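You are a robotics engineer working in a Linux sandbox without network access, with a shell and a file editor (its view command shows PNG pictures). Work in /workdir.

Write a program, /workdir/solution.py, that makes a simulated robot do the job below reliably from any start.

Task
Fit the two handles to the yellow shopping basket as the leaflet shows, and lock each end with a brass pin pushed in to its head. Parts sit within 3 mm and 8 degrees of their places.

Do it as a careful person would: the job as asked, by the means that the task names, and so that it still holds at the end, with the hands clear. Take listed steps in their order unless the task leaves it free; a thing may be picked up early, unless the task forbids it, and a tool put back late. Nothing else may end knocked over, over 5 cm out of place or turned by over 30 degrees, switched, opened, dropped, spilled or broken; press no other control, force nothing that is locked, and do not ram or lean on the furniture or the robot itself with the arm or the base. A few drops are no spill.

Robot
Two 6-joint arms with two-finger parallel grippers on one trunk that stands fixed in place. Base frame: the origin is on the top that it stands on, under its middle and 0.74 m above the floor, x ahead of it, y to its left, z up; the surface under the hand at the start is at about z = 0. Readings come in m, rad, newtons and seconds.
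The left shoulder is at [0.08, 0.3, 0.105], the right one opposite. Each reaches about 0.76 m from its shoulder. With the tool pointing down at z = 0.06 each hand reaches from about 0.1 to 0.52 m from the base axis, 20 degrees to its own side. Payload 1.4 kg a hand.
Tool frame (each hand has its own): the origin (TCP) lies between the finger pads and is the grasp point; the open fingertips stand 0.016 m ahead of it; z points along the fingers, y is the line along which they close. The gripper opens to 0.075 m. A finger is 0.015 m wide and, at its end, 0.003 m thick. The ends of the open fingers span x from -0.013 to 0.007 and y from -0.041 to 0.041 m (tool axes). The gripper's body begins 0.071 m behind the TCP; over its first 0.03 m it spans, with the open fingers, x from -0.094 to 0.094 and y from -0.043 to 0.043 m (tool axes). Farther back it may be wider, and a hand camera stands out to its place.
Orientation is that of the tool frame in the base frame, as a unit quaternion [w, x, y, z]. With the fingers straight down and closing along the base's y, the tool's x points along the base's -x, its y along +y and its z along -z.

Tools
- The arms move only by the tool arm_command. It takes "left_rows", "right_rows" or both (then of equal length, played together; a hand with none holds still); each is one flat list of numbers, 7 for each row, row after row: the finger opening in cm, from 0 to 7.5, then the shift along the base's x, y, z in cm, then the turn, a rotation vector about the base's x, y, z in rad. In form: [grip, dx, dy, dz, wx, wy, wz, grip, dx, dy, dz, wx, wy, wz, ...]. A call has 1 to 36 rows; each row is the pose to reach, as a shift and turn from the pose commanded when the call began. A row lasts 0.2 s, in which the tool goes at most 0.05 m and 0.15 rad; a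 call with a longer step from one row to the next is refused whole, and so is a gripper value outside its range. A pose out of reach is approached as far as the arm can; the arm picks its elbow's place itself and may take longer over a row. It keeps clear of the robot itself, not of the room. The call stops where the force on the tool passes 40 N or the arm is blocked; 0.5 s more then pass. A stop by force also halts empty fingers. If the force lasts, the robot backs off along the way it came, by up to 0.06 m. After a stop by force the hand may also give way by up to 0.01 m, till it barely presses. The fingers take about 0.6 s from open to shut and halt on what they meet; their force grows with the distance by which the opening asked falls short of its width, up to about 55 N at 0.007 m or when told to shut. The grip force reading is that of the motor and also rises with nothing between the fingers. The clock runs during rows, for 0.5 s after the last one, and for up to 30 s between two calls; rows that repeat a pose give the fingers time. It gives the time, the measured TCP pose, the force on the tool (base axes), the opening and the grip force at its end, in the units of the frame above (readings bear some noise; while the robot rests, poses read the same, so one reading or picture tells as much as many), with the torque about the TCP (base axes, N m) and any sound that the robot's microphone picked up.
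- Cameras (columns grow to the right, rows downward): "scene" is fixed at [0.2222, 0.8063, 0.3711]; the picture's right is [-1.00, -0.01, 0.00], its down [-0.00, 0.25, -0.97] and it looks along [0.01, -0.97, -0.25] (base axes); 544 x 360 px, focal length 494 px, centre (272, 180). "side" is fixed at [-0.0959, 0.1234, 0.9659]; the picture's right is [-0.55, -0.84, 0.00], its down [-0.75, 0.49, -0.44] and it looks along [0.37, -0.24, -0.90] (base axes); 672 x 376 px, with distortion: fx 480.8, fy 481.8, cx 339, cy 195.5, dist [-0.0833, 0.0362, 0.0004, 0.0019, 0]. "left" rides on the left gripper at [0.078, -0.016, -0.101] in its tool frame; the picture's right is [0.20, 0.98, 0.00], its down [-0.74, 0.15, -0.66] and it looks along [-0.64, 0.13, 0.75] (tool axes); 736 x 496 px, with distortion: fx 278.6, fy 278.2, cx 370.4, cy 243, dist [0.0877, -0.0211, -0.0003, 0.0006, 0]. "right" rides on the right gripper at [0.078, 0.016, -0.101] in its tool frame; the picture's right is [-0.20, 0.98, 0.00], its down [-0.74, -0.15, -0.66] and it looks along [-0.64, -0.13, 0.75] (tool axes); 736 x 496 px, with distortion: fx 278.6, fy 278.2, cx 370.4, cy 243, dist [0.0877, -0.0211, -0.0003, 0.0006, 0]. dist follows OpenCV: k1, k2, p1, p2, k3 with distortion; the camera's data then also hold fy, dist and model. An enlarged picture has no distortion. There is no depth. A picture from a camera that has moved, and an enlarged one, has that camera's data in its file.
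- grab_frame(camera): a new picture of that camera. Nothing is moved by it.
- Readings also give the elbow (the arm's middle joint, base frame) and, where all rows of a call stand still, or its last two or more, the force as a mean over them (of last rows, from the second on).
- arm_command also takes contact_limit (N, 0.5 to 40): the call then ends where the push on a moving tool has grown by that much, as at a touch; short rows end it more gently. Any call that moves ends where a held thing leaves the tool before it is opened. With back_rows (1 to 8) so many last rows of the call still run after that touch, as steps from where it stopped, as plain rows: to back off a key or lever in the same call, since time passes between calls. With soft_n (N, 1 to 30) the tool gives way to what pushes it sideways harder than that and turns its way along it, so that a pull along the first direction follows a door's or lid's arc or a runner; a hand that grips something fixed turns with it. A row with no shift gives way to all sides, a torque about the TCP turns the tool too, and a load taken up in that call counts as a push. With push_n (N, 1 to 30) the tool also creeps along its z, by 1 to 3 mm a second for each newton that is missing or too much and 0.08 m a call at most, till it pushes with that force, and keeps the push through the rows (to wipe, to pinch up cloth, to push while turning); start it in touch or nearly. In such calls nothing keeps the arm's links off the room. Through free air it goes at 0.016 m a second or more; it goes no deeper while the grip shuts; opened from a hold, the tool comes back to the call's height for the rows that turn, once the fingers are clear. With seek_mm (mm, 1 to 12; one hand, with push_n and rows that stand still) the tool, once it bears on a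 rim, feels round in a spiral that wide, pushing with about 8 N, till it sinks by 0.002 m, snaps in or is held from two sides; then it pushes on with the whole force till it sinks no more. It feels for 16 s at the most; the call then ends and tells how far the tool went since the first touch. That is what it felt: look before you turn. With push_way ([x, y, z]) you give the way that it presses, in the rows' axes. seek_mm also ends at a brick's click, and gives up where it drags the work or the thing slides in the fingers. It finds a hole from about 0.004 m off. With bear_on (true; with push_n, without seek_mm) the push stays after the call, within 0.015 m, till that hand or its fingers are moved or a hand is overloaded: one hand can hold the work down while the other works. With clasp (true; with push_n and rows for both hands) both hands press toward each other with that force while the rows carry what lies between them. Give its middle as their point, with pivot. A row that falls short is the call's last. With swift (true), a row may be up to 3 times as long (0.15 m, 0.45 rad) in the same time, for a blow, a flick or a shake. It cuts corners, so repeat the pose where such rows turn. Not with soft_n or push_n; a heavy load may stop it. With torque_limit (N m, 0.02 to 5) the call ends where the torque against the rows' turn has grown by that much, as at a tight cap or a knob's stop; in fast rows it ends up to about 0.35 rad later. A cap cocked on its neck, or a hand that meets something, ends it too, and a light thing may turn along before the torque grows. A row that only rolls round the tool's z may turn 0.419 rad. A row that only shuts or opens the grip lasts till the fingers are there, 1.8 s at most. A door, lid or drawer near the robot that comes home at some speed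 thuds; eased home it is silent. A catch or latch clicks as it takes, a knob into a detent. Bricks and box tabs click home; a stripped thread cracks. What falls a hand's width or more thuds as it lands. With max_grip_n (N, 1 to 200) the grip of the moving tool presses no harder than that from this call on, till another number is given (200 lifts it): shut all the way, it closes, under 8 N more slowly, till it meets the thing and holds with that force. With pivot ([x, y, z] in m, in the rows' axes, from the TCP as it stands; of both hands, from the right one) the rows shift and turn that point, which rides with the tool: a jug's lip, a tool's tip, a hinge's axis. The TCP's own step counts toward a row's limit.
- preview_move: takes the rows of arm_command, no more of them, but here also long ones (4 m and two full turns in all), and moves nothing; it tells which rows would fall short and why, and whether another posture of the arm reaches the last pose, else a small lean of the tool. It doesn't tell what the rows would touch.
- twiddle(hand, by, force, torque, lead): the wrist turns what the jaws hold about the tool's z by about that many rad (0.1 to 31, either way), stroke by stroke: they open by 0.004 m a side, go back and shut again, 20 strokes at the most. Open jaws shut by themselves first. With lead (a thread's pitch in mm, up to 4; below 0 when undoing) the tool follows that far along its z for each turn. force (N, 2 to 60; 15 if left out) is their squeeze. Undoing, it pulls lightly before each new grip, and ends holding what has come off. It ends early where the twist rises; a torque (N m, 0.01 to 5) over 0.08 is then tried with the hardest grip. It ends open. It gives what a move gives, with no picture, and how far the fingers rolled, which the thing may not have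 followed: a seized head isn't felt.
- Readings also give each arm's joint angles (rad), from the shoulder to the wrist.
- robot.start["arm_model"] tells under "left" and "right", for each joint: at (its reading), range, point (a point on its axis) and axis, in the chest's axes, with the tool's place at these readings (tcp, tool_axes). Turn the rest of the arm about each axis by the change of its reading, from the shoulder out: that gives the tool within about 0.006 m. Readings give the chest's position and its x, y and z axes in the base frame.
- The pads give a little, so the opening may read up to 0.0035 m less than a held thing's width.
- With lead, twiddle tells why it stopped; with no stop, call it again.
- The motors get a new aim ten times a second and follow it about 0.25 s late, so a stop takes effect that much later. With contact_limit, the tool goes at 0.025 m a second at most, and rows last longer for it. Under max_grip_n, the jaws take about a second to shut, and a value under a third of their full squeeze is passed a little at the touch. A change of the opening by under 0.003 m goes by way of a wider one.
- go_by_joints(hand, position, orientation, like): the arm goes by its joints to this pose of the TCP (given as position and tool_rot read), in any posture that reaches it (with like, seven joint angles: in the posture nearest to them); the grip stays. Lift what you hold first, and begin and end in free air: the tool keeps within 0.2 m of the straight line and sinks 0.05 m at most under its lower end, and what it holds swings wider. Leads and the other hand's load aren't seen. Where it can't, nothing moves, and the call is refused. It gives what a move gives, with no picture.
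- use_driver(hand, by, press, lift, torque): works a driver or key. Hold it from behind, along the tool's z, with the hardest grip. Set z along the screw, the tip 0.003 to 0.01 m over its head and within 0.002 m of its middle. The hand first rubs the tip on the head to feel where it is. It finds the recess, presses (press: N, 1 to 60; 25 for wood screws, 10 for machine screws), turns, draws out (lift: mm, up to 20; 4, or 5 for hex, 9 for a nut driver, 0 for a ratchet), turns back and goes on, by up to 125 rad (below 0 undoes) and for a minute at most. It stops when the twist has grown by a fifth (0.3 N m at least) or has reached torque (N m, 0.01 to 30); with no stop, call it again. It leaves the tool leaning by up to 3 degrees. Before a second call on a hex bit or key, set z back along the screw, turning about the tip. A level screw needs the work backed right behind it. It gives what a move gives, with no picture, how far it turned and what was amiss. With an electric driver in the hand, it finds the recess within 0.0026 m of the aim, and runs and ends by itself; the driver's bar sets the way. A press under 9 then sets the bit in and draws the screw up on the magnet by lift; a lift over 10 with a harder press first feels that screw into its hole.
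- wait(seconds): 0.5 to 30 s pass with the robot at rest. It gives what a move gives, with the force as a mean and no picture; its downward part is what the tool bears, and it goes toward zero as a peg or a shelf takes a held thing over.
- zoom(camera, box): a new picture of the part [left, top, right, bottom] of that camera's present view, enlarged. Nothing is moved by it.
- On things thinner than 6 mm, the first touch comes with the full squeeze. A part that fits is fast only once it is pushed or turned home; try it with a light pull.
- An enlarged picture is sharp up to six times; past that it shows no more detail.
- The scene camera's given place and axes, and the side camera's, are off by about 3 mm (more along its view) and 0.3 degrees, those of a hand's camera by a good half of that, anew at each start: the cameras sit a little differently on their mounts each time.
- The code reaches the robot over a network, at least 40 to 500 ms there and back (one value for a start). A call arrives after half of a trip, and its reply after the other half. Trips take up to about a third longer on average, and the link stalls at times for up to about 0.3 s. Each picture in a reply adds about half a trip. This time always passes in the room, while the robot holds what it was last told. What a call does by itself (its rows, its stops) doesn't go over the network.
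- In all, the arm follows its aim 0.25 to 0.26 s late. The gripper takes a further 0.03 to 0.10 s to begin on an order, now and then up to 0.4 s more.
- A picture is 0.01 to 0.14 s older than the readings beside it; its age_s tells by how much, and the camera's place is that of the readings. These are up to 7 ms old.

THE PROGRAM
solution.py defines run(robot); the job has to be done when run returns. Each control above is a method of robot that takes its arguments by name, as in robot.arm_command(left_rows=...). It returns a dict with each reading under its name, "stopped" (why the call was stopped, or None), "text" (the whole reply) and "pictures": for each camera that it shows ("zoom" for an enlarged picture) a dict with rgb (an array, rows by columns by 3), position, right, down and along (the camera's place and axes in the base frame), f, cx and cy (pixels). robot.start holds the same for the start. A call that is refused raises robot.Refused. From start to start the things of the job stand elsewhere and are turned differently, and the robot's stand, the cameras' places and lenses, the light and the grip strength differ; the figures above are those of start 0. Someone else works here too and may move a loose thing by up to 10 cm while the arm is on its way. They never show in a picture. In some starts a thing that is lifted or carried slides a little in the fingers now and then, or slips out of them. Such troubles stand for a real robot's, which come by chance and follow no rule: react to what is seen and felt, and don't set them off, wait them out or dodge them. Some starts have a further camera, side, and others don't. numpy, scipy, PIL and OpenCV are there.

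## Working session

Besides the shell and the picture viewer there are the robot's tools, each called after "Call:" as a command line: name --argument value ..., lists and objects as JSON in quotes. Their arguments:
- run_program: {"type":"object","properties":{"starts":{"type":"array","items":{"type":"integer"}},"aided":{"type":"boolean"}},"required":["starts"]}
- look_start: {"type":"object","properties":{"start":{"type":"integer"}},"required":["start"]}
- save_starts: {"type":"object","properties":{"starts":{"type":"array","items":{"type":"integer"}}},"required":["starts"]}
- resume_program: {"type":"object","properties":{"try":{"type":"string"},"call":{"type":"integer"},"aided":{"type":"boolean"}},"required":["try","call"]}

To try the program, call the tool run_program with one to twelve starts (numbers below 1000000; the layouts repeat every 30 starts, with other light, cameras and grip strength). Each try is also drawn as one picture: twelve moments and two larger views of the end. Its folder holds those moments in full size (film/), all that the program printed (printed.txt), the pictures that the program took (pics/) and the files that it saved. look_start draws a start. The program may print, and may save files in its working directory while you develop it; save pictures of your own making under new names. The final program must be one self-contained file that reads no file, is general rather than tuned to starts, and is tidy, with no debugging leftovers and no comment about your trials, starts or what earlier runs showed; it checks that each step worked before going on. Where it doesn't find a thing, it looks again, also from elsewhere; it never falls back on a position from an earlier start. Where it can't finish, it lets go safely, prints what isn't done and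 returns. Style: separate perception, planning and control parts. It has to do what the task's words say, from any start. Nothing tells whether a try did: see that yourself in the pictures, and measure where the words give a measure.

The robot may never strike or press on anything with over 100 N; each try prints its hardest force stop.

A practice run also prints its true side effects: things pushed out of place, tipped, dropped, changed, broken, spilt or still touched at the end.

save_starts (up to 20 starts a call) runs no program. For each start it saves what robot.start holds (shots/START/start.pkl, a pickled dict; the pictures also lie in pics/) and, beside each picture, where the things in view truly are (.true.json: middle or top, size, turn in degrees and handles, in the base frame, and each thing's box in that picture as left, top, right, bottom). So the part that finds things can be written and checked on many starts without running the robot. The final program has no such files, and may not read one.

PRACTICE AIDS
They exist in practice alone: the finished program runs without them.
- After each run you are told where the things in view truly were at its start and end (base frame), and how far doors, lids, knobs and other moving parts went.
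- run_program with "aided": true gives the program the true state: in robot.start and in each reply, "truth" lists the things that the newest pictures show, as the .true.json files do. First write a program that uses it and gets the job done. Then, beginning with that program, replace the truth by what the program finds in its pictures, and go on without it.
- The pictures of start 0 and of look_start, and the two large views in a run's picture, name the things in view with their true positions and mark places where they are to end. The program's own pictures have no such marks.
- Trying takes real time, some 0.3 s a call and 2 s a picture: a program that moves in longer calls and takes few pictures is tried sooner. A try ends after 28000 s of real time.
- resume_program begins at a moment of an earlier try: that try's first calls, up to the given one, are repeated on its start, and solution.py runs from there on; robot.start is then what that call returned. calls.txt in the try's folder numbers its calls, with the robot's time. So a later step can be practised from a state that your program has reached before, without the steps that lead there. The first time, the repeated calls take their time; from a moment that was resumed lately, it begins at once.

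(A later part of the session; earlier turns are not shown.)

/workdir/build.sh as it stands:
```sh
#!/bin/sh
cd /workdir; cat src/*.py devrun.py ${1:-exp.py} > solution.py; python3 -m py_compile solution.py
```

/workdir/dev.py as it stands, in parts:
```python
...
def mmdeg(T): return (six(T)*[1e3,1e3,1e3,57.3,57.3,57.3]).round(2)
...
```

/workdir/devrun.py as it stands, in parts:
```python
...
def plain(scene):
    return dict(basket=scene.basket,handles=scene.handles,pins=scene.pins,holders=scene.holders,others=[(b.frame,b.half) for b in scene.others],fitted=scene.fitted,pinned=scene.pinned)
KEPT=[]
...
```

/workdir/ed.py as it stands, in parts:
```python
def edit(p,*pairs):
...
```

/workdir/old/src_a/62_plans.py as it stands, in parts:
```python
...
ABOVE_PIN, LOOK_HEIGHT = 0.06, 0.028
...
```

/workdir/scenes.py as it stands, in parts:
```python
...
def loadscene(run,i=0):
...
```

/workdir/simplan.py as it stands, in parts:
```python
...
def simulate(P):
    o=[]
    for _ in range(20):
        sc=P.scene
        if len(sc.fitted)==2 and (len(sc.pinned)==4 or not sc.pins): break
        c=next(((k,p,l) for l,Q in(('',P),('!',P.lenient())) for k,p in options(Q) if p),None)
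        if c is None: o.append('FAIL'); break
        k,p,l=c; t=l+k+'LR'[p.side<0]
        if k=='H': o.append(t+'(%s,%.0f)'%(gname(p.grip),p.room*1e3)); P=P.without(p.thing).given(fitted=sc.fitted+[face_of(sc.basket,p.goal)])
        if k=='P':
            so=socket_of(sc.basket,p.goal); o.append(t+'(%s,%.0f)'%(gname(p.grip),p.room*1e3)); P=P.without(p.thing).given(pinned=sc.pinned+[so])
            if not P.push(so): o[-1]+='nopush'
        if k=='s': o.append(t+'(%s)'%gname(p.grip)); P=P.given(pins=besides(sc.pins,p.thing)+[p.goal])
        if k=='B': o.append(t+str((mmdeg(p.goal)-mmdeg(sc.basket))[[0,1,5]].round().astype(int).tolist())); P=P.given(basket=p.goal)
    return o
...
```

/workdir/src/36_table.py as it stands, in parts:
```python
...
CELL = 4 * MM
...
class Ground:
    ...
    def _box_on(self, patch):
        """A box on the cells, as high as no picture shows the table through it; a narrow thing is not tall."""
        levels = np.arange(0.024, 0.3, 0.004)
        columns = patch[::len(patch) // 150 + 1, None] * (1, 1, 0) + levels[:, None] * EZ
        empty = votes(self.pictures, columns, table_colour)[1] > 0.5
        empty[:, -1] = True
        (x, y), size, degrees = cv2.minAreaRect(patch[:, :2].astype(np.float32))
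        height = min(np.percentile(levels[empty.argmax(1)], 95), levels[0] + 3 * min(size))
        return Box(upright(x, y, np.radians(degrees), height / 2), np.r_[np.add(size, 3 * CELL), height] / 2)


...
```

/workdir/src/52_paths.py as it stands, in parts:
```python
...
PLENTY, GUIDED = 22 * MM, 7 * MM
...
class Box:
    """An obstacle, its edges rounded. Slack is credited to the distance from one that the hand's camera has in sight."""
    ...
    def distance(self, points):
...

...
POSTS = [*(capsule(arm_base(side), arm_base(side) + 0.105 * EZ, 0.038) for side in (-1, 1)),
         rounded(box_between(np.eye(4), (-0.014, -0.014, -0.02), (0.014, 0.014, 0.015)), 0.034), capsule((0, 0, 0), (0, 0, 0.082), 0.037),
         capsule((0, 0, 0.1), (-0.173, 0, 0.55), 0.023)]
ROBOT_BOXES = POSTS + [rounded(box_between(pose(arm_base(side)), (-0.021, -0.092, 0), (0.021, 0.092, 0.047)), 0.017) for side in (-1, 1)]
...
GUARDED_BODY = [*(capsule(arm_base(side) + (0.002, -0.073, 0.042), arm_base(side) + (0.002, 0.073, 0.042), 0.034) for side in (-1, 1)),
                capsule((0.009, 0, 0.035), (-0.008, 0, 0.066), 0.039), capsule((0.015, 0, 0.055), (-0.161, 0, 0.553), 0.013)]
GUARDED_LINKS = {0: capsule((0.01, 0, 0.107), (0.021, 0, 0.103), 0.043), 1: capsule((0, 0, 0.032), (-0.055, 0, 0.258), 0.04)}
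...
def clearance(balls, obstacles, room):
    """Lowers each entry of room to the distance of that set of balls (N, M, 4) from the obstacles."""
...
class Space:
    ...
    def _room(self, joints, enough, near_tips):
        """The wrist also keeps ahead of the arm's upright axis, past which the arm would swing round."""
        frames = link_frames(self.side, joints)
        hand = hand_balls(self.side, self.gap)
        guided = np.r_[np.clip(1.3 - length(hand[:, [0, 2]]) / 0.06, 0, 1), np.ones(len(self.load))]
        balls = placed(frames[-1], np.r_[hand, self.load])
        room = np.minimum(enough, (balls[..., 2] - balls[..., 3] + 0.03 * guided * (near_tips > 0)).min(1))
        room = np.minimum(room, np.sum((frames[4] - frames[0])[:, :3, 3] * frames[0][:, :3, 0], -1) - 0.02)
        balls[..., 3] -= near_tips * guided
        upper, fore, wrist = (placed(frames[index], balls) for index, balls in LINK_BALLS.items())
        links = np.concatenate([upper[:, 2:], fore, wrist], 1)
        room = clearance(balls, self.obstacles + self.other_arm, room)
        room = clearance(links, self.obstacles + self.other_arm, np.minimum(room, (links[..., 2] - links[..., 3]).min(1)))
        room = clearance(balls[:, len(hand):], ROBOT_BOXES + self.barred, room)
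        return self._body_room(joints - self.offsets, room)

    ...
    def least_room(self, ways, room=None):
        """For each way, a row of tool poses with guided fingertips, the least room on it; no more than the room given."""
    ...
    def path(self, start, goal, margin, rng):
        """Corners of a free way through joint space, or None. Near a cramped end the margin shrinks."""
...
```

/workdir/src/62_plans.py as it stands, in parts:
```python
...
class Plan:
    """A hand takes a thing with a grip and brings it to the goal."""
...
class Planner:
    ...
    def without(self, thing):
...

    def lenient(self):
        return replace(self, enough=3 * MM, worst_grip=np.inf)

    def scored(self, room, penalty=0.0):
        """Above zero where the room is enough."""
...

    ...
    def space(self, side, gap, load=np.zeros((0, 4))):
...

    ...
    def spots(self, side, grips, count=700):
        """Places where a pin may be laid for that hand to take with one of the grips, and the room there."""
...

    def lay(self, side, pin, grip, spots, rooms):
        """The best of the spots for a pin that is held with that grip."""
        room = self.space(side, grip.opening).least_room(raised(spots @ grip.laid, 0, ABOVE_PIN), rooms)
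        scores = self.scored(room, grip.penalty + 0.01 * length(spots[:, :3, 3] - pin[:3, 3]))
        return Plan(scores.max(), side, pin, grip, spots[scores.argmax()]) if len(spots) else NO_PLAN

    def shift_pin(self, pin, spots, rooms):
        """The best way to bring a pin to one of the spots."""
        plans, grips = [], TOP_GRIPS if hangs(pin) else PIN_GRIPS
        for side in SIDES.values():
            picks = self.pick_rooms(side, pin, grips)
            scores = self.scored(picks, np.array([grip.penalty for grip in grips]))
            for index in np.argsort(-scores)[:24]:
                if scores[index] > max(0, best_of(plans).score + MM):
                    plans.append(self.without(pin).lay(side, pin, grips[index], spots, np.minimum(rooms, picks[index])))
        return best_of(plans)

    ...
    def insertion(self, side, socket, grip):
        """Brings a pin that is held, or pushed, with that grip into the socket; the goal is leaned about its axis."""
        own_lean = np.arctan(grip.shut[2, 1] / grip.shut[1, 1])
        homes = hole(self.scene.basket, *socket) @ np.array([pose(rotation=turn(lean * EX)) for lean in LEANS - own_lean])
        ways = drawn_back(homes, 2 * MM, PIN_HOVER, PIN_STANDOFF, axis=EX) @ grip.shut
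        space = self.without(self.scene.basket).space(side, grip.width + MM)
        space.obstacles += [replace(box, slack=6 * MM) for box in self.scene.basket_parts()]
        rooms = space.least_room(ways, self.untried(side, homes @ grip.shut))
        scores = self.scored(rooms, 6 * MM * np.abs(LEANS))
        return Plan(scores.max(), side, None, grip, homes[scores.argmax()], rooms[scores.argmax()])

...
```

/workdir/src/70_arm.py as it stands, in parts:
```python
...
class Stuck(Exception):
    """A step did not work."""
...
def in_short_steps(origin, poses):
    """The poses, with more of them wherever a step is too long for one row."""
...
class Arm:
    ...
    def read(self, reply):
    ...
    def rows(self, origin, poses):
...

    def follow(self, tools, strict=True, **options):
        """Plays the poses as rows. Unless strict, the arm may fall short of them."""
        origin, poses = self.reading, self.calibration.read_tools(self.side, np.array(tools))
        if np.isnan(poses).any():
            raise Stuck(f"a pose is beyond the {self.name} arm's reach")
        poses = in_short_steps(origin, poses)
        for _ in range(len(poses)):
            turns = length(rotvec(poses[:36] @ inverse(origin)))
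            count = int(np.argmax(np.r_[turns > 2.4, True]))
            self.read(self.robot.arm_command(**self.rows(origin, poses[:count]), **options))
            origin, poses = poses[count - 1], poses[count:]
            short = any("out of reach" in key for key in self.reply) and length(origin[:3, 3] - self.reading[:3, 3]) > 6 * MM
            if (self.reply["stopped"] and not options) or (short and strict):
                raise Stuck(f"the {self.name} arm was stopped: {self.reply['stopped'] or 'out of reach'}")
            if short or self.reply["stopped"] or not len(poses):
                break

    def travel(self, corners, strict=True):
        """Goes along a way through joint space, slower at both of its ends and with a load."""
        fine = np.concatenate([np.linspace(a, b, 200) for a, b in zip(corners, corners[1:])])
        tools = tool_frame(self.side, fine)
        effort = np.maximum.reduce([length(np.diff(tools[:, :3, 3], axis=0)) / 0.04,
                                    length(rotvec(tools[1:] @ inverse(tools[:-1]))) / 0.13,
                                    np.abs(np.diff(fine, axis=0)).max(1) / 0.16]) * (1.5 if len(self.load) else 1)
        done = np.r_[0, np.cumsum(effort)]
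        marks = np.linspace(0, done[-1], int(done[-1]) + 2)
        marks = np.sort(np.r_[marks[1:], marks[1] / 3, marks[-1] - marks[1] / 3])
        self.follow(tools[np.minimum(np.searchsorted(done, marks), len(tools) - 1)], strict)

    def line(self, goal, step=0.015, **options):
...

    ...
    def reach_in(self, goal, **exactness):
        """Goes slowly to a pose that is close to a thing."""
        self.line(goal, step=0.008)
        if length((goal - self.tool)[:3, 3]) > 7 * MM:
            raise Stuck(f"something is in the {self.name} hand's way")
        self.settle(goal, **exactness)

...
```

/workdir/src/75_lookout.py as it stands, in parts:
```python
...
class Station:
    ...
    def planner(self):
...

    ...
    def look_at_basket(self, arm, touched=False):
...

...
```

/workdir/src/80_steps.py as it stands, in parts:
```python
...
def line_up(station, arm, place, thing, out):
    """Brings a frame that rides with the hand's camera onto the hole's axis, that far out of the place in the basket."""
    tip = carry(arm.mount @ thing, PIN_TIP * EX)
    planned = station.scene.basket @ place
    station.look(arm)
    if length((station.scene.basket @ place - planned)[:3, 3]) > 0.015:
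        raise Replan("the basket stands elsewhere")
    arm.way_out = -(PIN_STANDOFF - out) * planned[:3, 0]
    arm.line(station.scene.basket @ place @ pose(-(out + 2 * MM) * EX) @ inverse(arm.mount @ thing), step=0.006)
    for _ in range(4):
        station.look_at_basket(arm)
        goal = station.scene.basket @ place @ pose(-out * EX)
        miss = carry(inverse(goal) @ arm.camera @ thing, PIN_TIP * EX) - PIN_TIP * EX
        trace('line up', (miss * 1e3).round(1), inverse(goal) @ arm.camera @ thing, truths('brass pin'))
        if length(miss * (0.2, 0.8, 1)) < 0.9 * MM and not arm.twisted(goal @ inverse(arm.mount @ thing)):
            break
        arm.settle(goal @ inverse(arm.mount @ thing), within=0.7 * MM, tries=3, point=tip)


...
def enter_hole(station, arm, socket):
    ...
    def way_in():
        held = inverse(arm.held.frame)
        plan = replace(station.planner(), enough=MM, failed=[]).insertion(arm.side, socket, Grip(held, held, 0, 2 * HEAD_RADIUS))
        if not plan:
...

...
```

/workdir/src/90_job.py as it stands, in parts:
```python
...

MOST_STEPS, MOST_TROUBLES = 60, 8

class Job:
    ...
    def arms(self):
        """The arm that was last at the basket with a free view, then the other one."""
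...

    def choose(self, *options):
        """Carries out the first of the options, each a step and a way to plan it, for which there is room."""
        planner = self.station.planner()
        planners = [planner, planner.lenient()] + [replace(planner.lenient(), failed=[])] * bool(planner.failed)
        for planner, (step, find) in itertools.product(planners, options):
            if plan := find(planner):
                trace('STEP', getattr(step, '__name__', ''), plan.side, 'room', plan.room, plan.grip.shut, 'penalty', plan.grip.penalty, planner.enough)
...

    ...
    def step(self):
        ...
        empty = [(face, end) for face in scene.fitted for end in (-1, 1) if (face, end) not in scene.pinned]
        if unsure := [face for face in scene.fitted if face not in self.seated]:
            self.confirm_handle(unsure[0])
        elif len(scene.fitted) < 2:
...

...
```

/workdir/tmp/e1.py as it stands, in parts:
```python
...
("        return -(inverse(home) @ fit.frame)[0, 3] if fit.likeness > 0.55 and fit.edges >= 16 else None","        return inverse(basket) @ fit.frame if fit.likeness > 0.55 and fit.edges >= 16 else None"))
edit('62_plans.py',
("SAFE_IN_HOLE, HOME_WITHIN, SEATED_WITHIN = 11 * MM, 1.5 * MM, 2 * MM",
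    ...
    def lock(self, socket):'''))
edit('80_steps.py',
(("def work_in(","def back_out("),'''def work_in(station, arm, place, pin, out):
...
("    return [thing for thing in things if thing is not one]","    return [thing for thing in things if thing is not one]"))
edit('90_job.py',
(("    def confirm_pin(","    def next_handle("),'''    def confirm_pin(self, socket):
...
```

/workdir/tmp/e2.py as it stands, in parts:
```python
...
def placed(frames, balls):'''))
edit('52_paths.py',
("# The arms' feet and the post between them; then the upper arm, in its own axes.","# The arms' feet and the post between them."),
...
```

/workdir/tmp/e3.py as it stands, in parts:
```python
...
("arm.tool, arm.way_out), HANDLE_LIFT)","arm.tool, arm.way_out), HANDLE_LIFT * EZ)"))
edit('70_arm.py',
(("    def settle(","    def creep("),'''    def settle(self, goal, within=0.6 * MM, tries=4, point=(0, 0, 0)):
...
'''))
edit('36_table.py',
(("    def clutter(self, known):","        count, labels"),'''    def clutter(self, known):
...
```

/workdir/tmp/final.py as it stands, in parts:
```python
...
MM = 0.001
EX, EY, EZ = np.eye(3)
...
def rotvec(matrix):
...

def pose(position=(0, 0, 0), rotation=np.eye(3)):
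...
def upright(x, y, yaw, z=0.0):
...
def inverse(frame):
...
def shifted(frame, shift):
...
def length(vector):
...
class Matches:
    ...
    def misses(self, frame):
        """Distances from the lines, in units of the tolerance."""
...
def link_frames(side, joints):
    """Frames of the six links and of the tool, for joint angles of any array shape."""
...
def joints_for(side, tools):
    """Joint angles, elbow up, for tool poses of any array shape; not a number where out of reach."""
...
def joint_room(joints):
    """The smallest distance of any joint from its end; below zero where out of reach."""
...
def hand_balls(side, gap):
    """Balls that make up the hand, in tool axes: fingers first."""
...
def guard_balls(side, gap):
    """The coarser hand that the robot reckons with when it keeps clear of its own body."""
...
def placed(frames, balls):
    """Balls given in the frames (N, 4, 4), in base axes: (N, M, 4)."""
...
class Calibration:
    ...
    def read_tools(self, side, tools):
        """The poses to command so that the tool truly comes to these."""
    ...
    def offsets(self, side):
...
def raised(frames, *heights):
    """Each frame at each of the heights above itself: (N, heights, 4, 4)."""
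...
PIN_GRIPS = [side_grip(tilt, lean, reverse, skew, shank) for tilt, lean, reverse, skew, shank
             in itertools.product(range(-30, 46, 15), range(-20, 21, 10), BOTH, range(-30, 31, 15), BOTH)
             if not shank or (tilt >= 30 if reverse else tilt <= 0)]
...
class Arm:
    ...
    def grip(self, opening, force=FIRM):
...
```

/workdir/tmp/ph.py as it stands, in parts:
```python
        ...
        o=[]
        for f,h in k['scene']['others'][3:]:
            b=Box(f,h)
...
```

View /workdir/tmp/a.png

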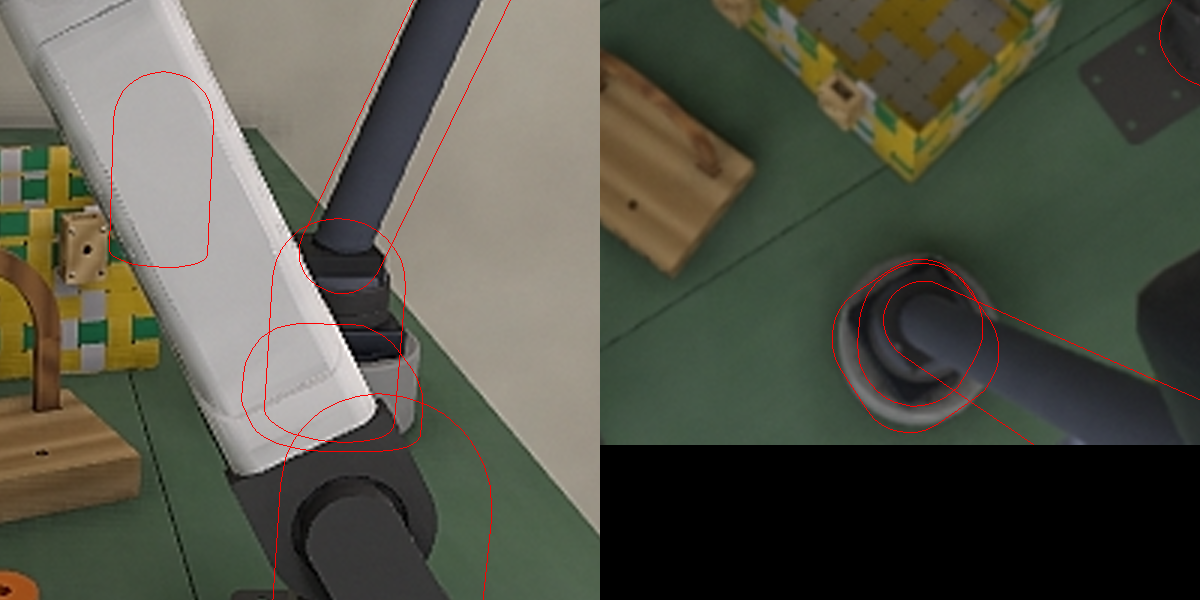

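```bash
cd /workdir; cat > tmp/e.py <<'E'
import sys; sys.path.insert(0,'/workdir')
from ed import edit
edit('52_paths.py',
("(0.014, 0.014, 0.015))","(0.014, 0.014, 0.025))"),
("""        room = clearance(balls, self.obstacles + self.other_arm, room)
""","""        room = clearance(balls, self.obstacles + self.other_arm + POSTS, room)
"""),
("balls[:, len(hand):], ROBOT_BOXES + self.barred, room)","balls[:, len(hand):], self.barred, room)"))
edit('62_plans.py',
("replace(box, slack=6 * MM) for box","replace(box, slack=min(5 * MM, self.enough - 2.5 * MM)) for box"))
edit('80_steps.py',
("replace(station.planner(), enough=MM, failed=[])","replace(station.planner().lenient(), failed=[])"),
("""    for _ in range(4):
        station.look_at_basket(arm)
        goal = station.scene.basket @ place @ pose(-out * EX)
""","""    for _ in range(4):
        before = station.scene.basket @ place
        station.look_at_basket(arm)
        if length((station.scene.basket @ place - before)[:3, 3]) > 8 * MM:
            raise Stuck("the basket moves before the pin has reached it")
        goal = station.scene.basket @ place @ pose(-out * EX)
"""))
edit('70_arm.py',
(("    def follow(self, tools","    def travel("),'''    def play(self, origin, poses, strict):
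        """Plays poses, as they are read, from the one last commanded. Tells whether all of them were within reach."""
        poses = in_short_steps(origin, poses)
        for _ in range(len(poses)):
            turns = length(rotvec(poses[:36] @ inverse(origin)))
            count = int(np.argmax(np.r_[turns > 2.4, True]))
            self.read(self.robot.arm_command(**self.rows(origin, poses[:count])))
            origin, poses = poses[count - 1], poses[count:]
            short = any("out of reach" in key for key in self.reply) and length(origin[:3, 3] - self.reading[:3, 3]) > 6 * MM
            if self.reply["stopped"] or (short and strict):
                raise Stuck(f"the {self.name} arm was stopped: {self.reply['stopped'] or 'out of reach'}")
            if short or not len(poses):
                break
        return not short

    def follow(self, tools, strict=True, within=np.inf):
        """Goes through the poses. If something keeps the tool farther from the last one than that, it backs off."""
        poses = np.r_[[self.reading], self.calibration.read_tools(self.side, np.array(tools))]
        if np.isnan(poses).any():
            raise Stuck(f"a pose is beyond the {self.name} arm's reach")
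        if self.play(poses[0], poses[1:], strict) and (misses := length((poses - self.reading)[:, :3, 3]))[-1] > within:
            self.play(poses[-1], poses[max(0, misses.argmin() - 2):-1][::-1], strict=False)
            raise Stuck(f"something is in the {self.name} hand's way")

'''),
("np.searchsorted(done, marks), len(tools) - 1)], strict)","np.searchsorted(done, marks), len(tools) - 1)], strict, within=0.016)"),
("""        self.line(goal, step=0.008)
        if length((goal - self.tool)[:3, 3]) > 7 * MM:
            raise Stuck(f"something is in the {self.name} hand's way")
""","""        self.line(goal, step=0.008, within=7 * MM)
"""))
edit('90_job.py',
("MOST_STEPS, MOST_TROUBLES = 60, 8","MOST_STEPS, MOST_TROUBLES = 80, 12"),
("""        if unsure := [face for face in scene.fitted if face not in self.seated]:
""","""        if any(arm.held is not None for arm in self.station.arms.values()):
            raise Stuck("a hand is still loaded")
        if unsure := [face for face in scene.fitted if face not in self.seated]:
"""))
E
python tmp/e.py; grep -n "options\|\.follow(\|\.line(" src/70_arm.py src/80_steps.py src/75_lookout.py; cat > tmp/f.py <<'E'
import sys; sys.path.insert(0,'/workdir')
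from scenes import *
def parts(P,side,pin,g):
    o=[]
    for gap in(g.opening,g.width):
        sp=P.without(pin).space(side,gap); j=joints_for(side,pin@g.way_down); r=j-sp.offsets
        if (joint_room(r)<=0).any(): return None
        fr=link_frames(side,r); hand=guard_balls(side,gap); big=lambda:np.full(len(j),.03)
        H=hand_balls(side,gap); tb=placed(link_frames(side,j)[-1],H); tb[...,3]-=GUIDED*np.clip(1.3 - length(H[:, [0, 2]]) / 0.06, 0, 1)
        o.append([0.14*joint_room(r).min()+.002,clearance(tb,sp.obstacles,big()).min(),clearance(tb,POSTS,big()).min(),clearance(placed(fr[-1],hand),GUARDED_BODY,big()).min(),clearance(placed(fr[-1],hand),sp.other_arm,big()).min(),*[clearance(placed(inverse(fr[i])@fr[-1],hand),[l],big()).min() for i,l in GUARDED_LINKS.items()],sp.least_room((pin@g.way_down)[None])[0]])
    return np.min(o,0)
if __name__=='__main__':
  for run,i in(('032_start71',-1),('032_start79',-1),('032_start83',1)):
    P=loadscene('runs/'+run,i).lenient(); pin=P.scene.pins[0]; print(run,mmdeg(pin),{k:np.degrees(v).round(1) for k,v in P.offsets.items()})
    print('joint obs posts body other l0 l1 all')
    for side in(1,-1):
        R=[(parts(P,side,pin,g),g) for g in PIN_GRIPS]; R=sorted([x for x in R if x[0] is not None],key=lambda x:-x[0].min())
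        for r,g in R[:4]: print(side,(r*1e3).round(),mmdeg(g.open).round(),g.opening)
E
python tmp/f.py
```

```text
src/70_arm.py:137:        self.follow(tools[np.minimum(np.searchsorted(done, marks), len(tools) - 1)], strict, within=0.016)
src/70_arm.py:139:    def line(self, goal, step=0.015, **options):
src/70_arm.py:142:        self.follow(between(start, goal, int(count) + 1)[1:], **options)
src/70_arm.py:149:        self.line(goal if self.twisted(goal) else shifted(self.tool, carry(goal, point) - carry(self.tool, point)))
src/70_arm.py:162:        self.line(goal, step=0.008, within=7 * MM)
src/70_arm.py:178:            self.line(shifted(self.tool, (*(goal - self.tool)[:2, 3], -step)))
src/70_arm.py:194:            self.line(shifted(self.tool, way_out), step=0.008, strict=False)
src/80_steps.py:33:    arm.line(shifted(tool, 0.024 * EZ))
src/80_steps.py:70:        arm.line(shifted(arm.tool, (lag + 4 * MM) * EZ))
src/80_steps.py:111:    arm.follow(between(plan.thing, plan.goal, int(length(six(inverse(plan.thing) @ plan.goal) * (1, 1, 1, 0.15, 0.15, 0.15)) / 0.005) + 2)[1:] @ held)
src/80_steps.py:165:        arm.line(tool, step=0.005)
src/80_steps.py:231:    arm.line(station.scene.basket @ place @ pose(-(out + 2 * MM) * EX) @ inverse(arm.mount @ thing), step=0.006)
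032_start71 [112.19 284.75   5.4    0.     0.   -40.99] {1: array([ 0.6,  0.5,  0.5,  1.4, -0.4, -5.2]), -1: array([ 0.5,  0.5,  0.7, -0.1, -1. , -3.6])}
joint obs posts body other l0 l1 all
1 [22.  2. 15. 15. 30.  7.  9.  2.] [  23.   -4.   16.   25. -159.  -25.] 0.02514159265358979
1 [16. -5. 11. -2. 30. -6. -2. -5.] [   5.   -5.   15.    7. -148.  -26.] 0.022
1 [24.  6. -2.  2. 30. -7. -7. -7.] [  21.   -6.   15.    4. -163.  -29.] 0.022
1 [23. -9. 19. 14. 30. -3. 13. -9.] [  20.   -5.   15.   45. -166.  -29.] 0.028283185307179583
-1 [ 9. -9. 27. 15.  6. 30. 30. -9.] [  25.    0.   11.   -0. -150.   -0.] 0.022
-1 [ 17. -11.  21.  14.   0.  30.  30. -11.] [  25.   -2.   13.    4. -150.  -13.] 0.022
-1 [ 19. -11.  19.  13.  -0.  30.  30. -11.] [  25.   -5.   15.    7. -148.  -26.] 0.022
-1 [ 60. -12.  27.  16.   4.  30.  30. -12.] [  26.   -3.   15.   26. -144.  -20.] 0.02514159265358979
032_start79 [ 69.13 242.19   5.4    0.     0.   -66.61] {1: array([1.4, 0.1, 0.7, 1.4, 2.1, 0.6]), -1: array([ 1.2,  0.7,  0.2, -2.9,  1.2, -1.1])}
joint obs posts body other l0 l1 all
1 [ 28.  -9. -12. -23.  30. -24.   1. -23.] [   8.    8.   11.  110. -110.   30.] 0.042
1 [ 23.  -7.  24. -25.  30.   9. -10. -26.] [  23.    6.   14.   36. -148.   23.] 0.028283185307179583
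1 [ 29.   8.   4. -27.  30.  -5. -18. -21.] [  20.    4.   14.   41. -162.   20.] 0.028283185307179583
1 [ 20. -11.  13. -24.  30.  -4. -28. -28.] [  21.    9.   16.   32. -149.   36.] 0.028283185307179583
-1 [ 13.  -4.  30. -18.  13.  30.  30.  -8.] [  25.    2.   14.   42. -143.   -2.] 0.028283185307179583
-1 [ 13.  -5.  17. -18.  -1.  30.  30.  -7.] [  24.    4.   11.   39. -146.   10.] 0.028283185307179583
-1 [ 14.  -7.   9. -18.  -8.  30.  30. -16.] [  23.    6.   14.   36. -148.   23.] 0.028283185307179583
-1 [ 14. -15.  30. -18.  30.  30.  30. -15.] [  27.   -1.   16.   44. -139.  -15.] 0.028283185307179583
032_start83 [184.81 221.94   5.4    0.     0.     0.76] {1: array([ 2.1,  0.4,  0.8,  1.8, -0.4, -3.7]), -1: array([ 1.7,  0.5,  0. , -2.2, -0. , -1.1])}
joint obs posts body other l0 l1 all
1 [51.  7. 30. 30. 30. 26. 30.  7.] [  8.   7.  11. 113. 113. -25.] 0.042
1 [45.  6. 30. 30. 30. 23. 30.  6.] [  8.   8.  11. 110. 110. -30.] 0.042
1 [55.  6. 30. 30. 30. 30. 30.  6.] [  8.   5.  12. 116. 116. -21.] 0.042
1 [ 4.  8. 30. 30. 30. 20. 30.  4.] [   8.   -1.   11. -125.  125.    5.] 0.042
-1 [76.  6. 30. 29. 26. 30. 30.  6.] [  -3.   -7.   16. -152.   37.   13.] 0.028283185307179583
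-1 [94.  3. 30. 30. 30. 30. 30.  3.] [   0.   -9.   16. -147.   32.   32.] 0.028283185307179583
-1 [70.  2. 30. 30. 30. 30. 30.  2.] [  -1.   -7.   16. -157.   17.   17.] 0.02514159265358979
-1 [95.  2. 30. 30. 30. 30. 30.  2.] [   8.   -8.   11. -110.  110.   30.] 0.042
```

```bash
cd /workdir; cat > tmp/e.py <<'E'
import sys; sys.path.insert(0,'/workdir')
from ed import edit
edit('36_table.py',
("""        return Box(upright(x, y, np.radians(degrees), height / 2), np.r_[np.add(size, 3 * CELL), height] / 2)
""","""        half = np.r_[np.add(size, 3 * CELL) / 2, height]
        return Box(upright(x, y, np.radians(degrees)), half, min(0.014, *half))
"""))
edit('62_plans.py',
("""    def lenient(self):
        return replace(self, enough=3 * MM, worst_grip=np.inf)
""",'''    def lenient(self, enough=3 * MM):
        return replace(self, enough=enough, worst_grip=np.inf)

    def ever_bolder(self):
        """This planner, then ones that make do with less room, and at last one that repeats what has failed."""
        planners = [self, *(self.lenient(enough * MM) for enough in (5.5, 3, 0.5))]
        return planners + [replace(self.lenient(), failed=[])] * bool(self.failed)
'''),
(("    def lay(self","        return Plan(scores.max(), side, pin, grip, spots"),'''    def lay(self, side, pin, grip, pick_room, spots, rooms):
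        """The best of the spots for a pin that is taken with that grip."""
        rooms = self.space(side, grip.opening).least_room(raised(spots @ grip.laid, 0, ABOVE_PIN), rooms)
        penalties = grip.penalty + 0.01 * length(spots[:, :3, 3] - pin[:3, 3]) + 0.2 * np.maximum(0, 0.016 - rooms)
        scores = self.scored(np.minimum(rooms, pick_room), penalties)
'''),
("lay(side, pin, grips[index], spots, np.minimum(rooms, picks[index])))","lay(side, pin, grips[index], picks[index], spots, rooms))"))
edit('90_job.py',
("""        planner = self.station.planner()
        planners = [planner, planner.lenient()] + [replace(planner.lenient(), failed=[])] * bool(planner.failed)
        for planner, (step, find) in itertools.product(planners, options):
""","""        for planner, (step, find) in itertools.product(self.station.planner().ever_bolder(), options):
"""))
E
python tmp/e.py; sed -i 's/others=\[(b.frame,b.half) for/others=[(b.frame,b.half,b.rounding) for/' devrun.py; sed -i "s/for f,h in k\['scene'\]/for f,h,*_ in k['scene']/" tmp/ph.py
sed -i "s/for l,Q in(('',P),('!',P.lenient()))/for l,Q in zip(['','!','!!','!!!'],P.ever_bolder())/" simplan.py
cat > tmp/g.py <<'E'
import sys; sys.path.insert(0,'/workdir')
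from simplan import *
for run,i in(('032_start71',-1),('032_start79',-1),('032_start83',1),('032_start70',0),('032_start80',0),('029_start40',0)):
    P=loadscene('runs/'+run,i); o=P.scene.others
    P.scene.others=o[:3]+[Box(shifted(b.frame,-b.half[2]*EZ),b.half*(1,1,2),min(.014,*b.half[:2])) for b in o[3:] if min(r.distance(b.frame[:3,3]*(1,1,0)) for r in ROBOT_BOXES)>.03]
    t0=time.time(); print(run,*simulate(P),'%.0fs'%(time.time()-t0),flush=True)
E
(python tmp/g.py &  python simplan.py "[10,14,22,23]"; wait)
```

```text
10 HL(p2,22) HR(p1,22) PR(f0.3,19) PL(f0.2,15) PR(f0.3,10) BL[0, 0, -6] sR(p0) PL(f0.0,15) 4s
032_start71 !!!sL(p16) PL(f2.0,11) 5s
14 HL(p1,22) HR(p1,22) PL(f2.0,8)nopush sR(p7) PR(f2.0,11) PL(f0.6,19) PR(f0.2,19) 2s
22 HL(p2,22) HR(p2,22) PR(f1.0,18) PR(f1.0,17) PR(f2.4,8) BL[-15, -15, 12] sR(p7) PL(f2.0,11) 4s
032_start79 FAIL 7s
032_start83 !sL(p7) PL(f0.0,15) 4s
23 HL(p2,22) HR(p2,22) PL(f2.2,11) BR[-15, 0, 0] PR(f2.0,11) sL(p7) PL(f0.6,15) sR(p7) PL(f2.0,11) 6s
032_start70 HR(p4,22) HL(p1,22) PR(f0.3,19) BL[0, 0, -6] PL(f0.0,13) PR(f0.0,16) sR(p4) PL(f0.0,19) 5s
032_start80 HL(p2,22) HR(p2,22) PL(f0.6,15) PR(f2.0,11) PL(f2.7,11) sL(p2) PR(f3.0,9) 3s
029_start40 HR(p4,22) HL(p1,22) PR(f0.3,19) BR[0, 0, -6] PL(f0.0,13) PR(f0.0,16) sR(p2) PL(f0.0,19) 4s
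```

```bash
cd /workdir; ./build.sh; python final.py tmp/final.py | grep -v "unused local"; cp -r src old/src_g
```

```text
never read: ['HANDLE_HEIGHT', 'TABLE']
2927 lines; longest 150
```

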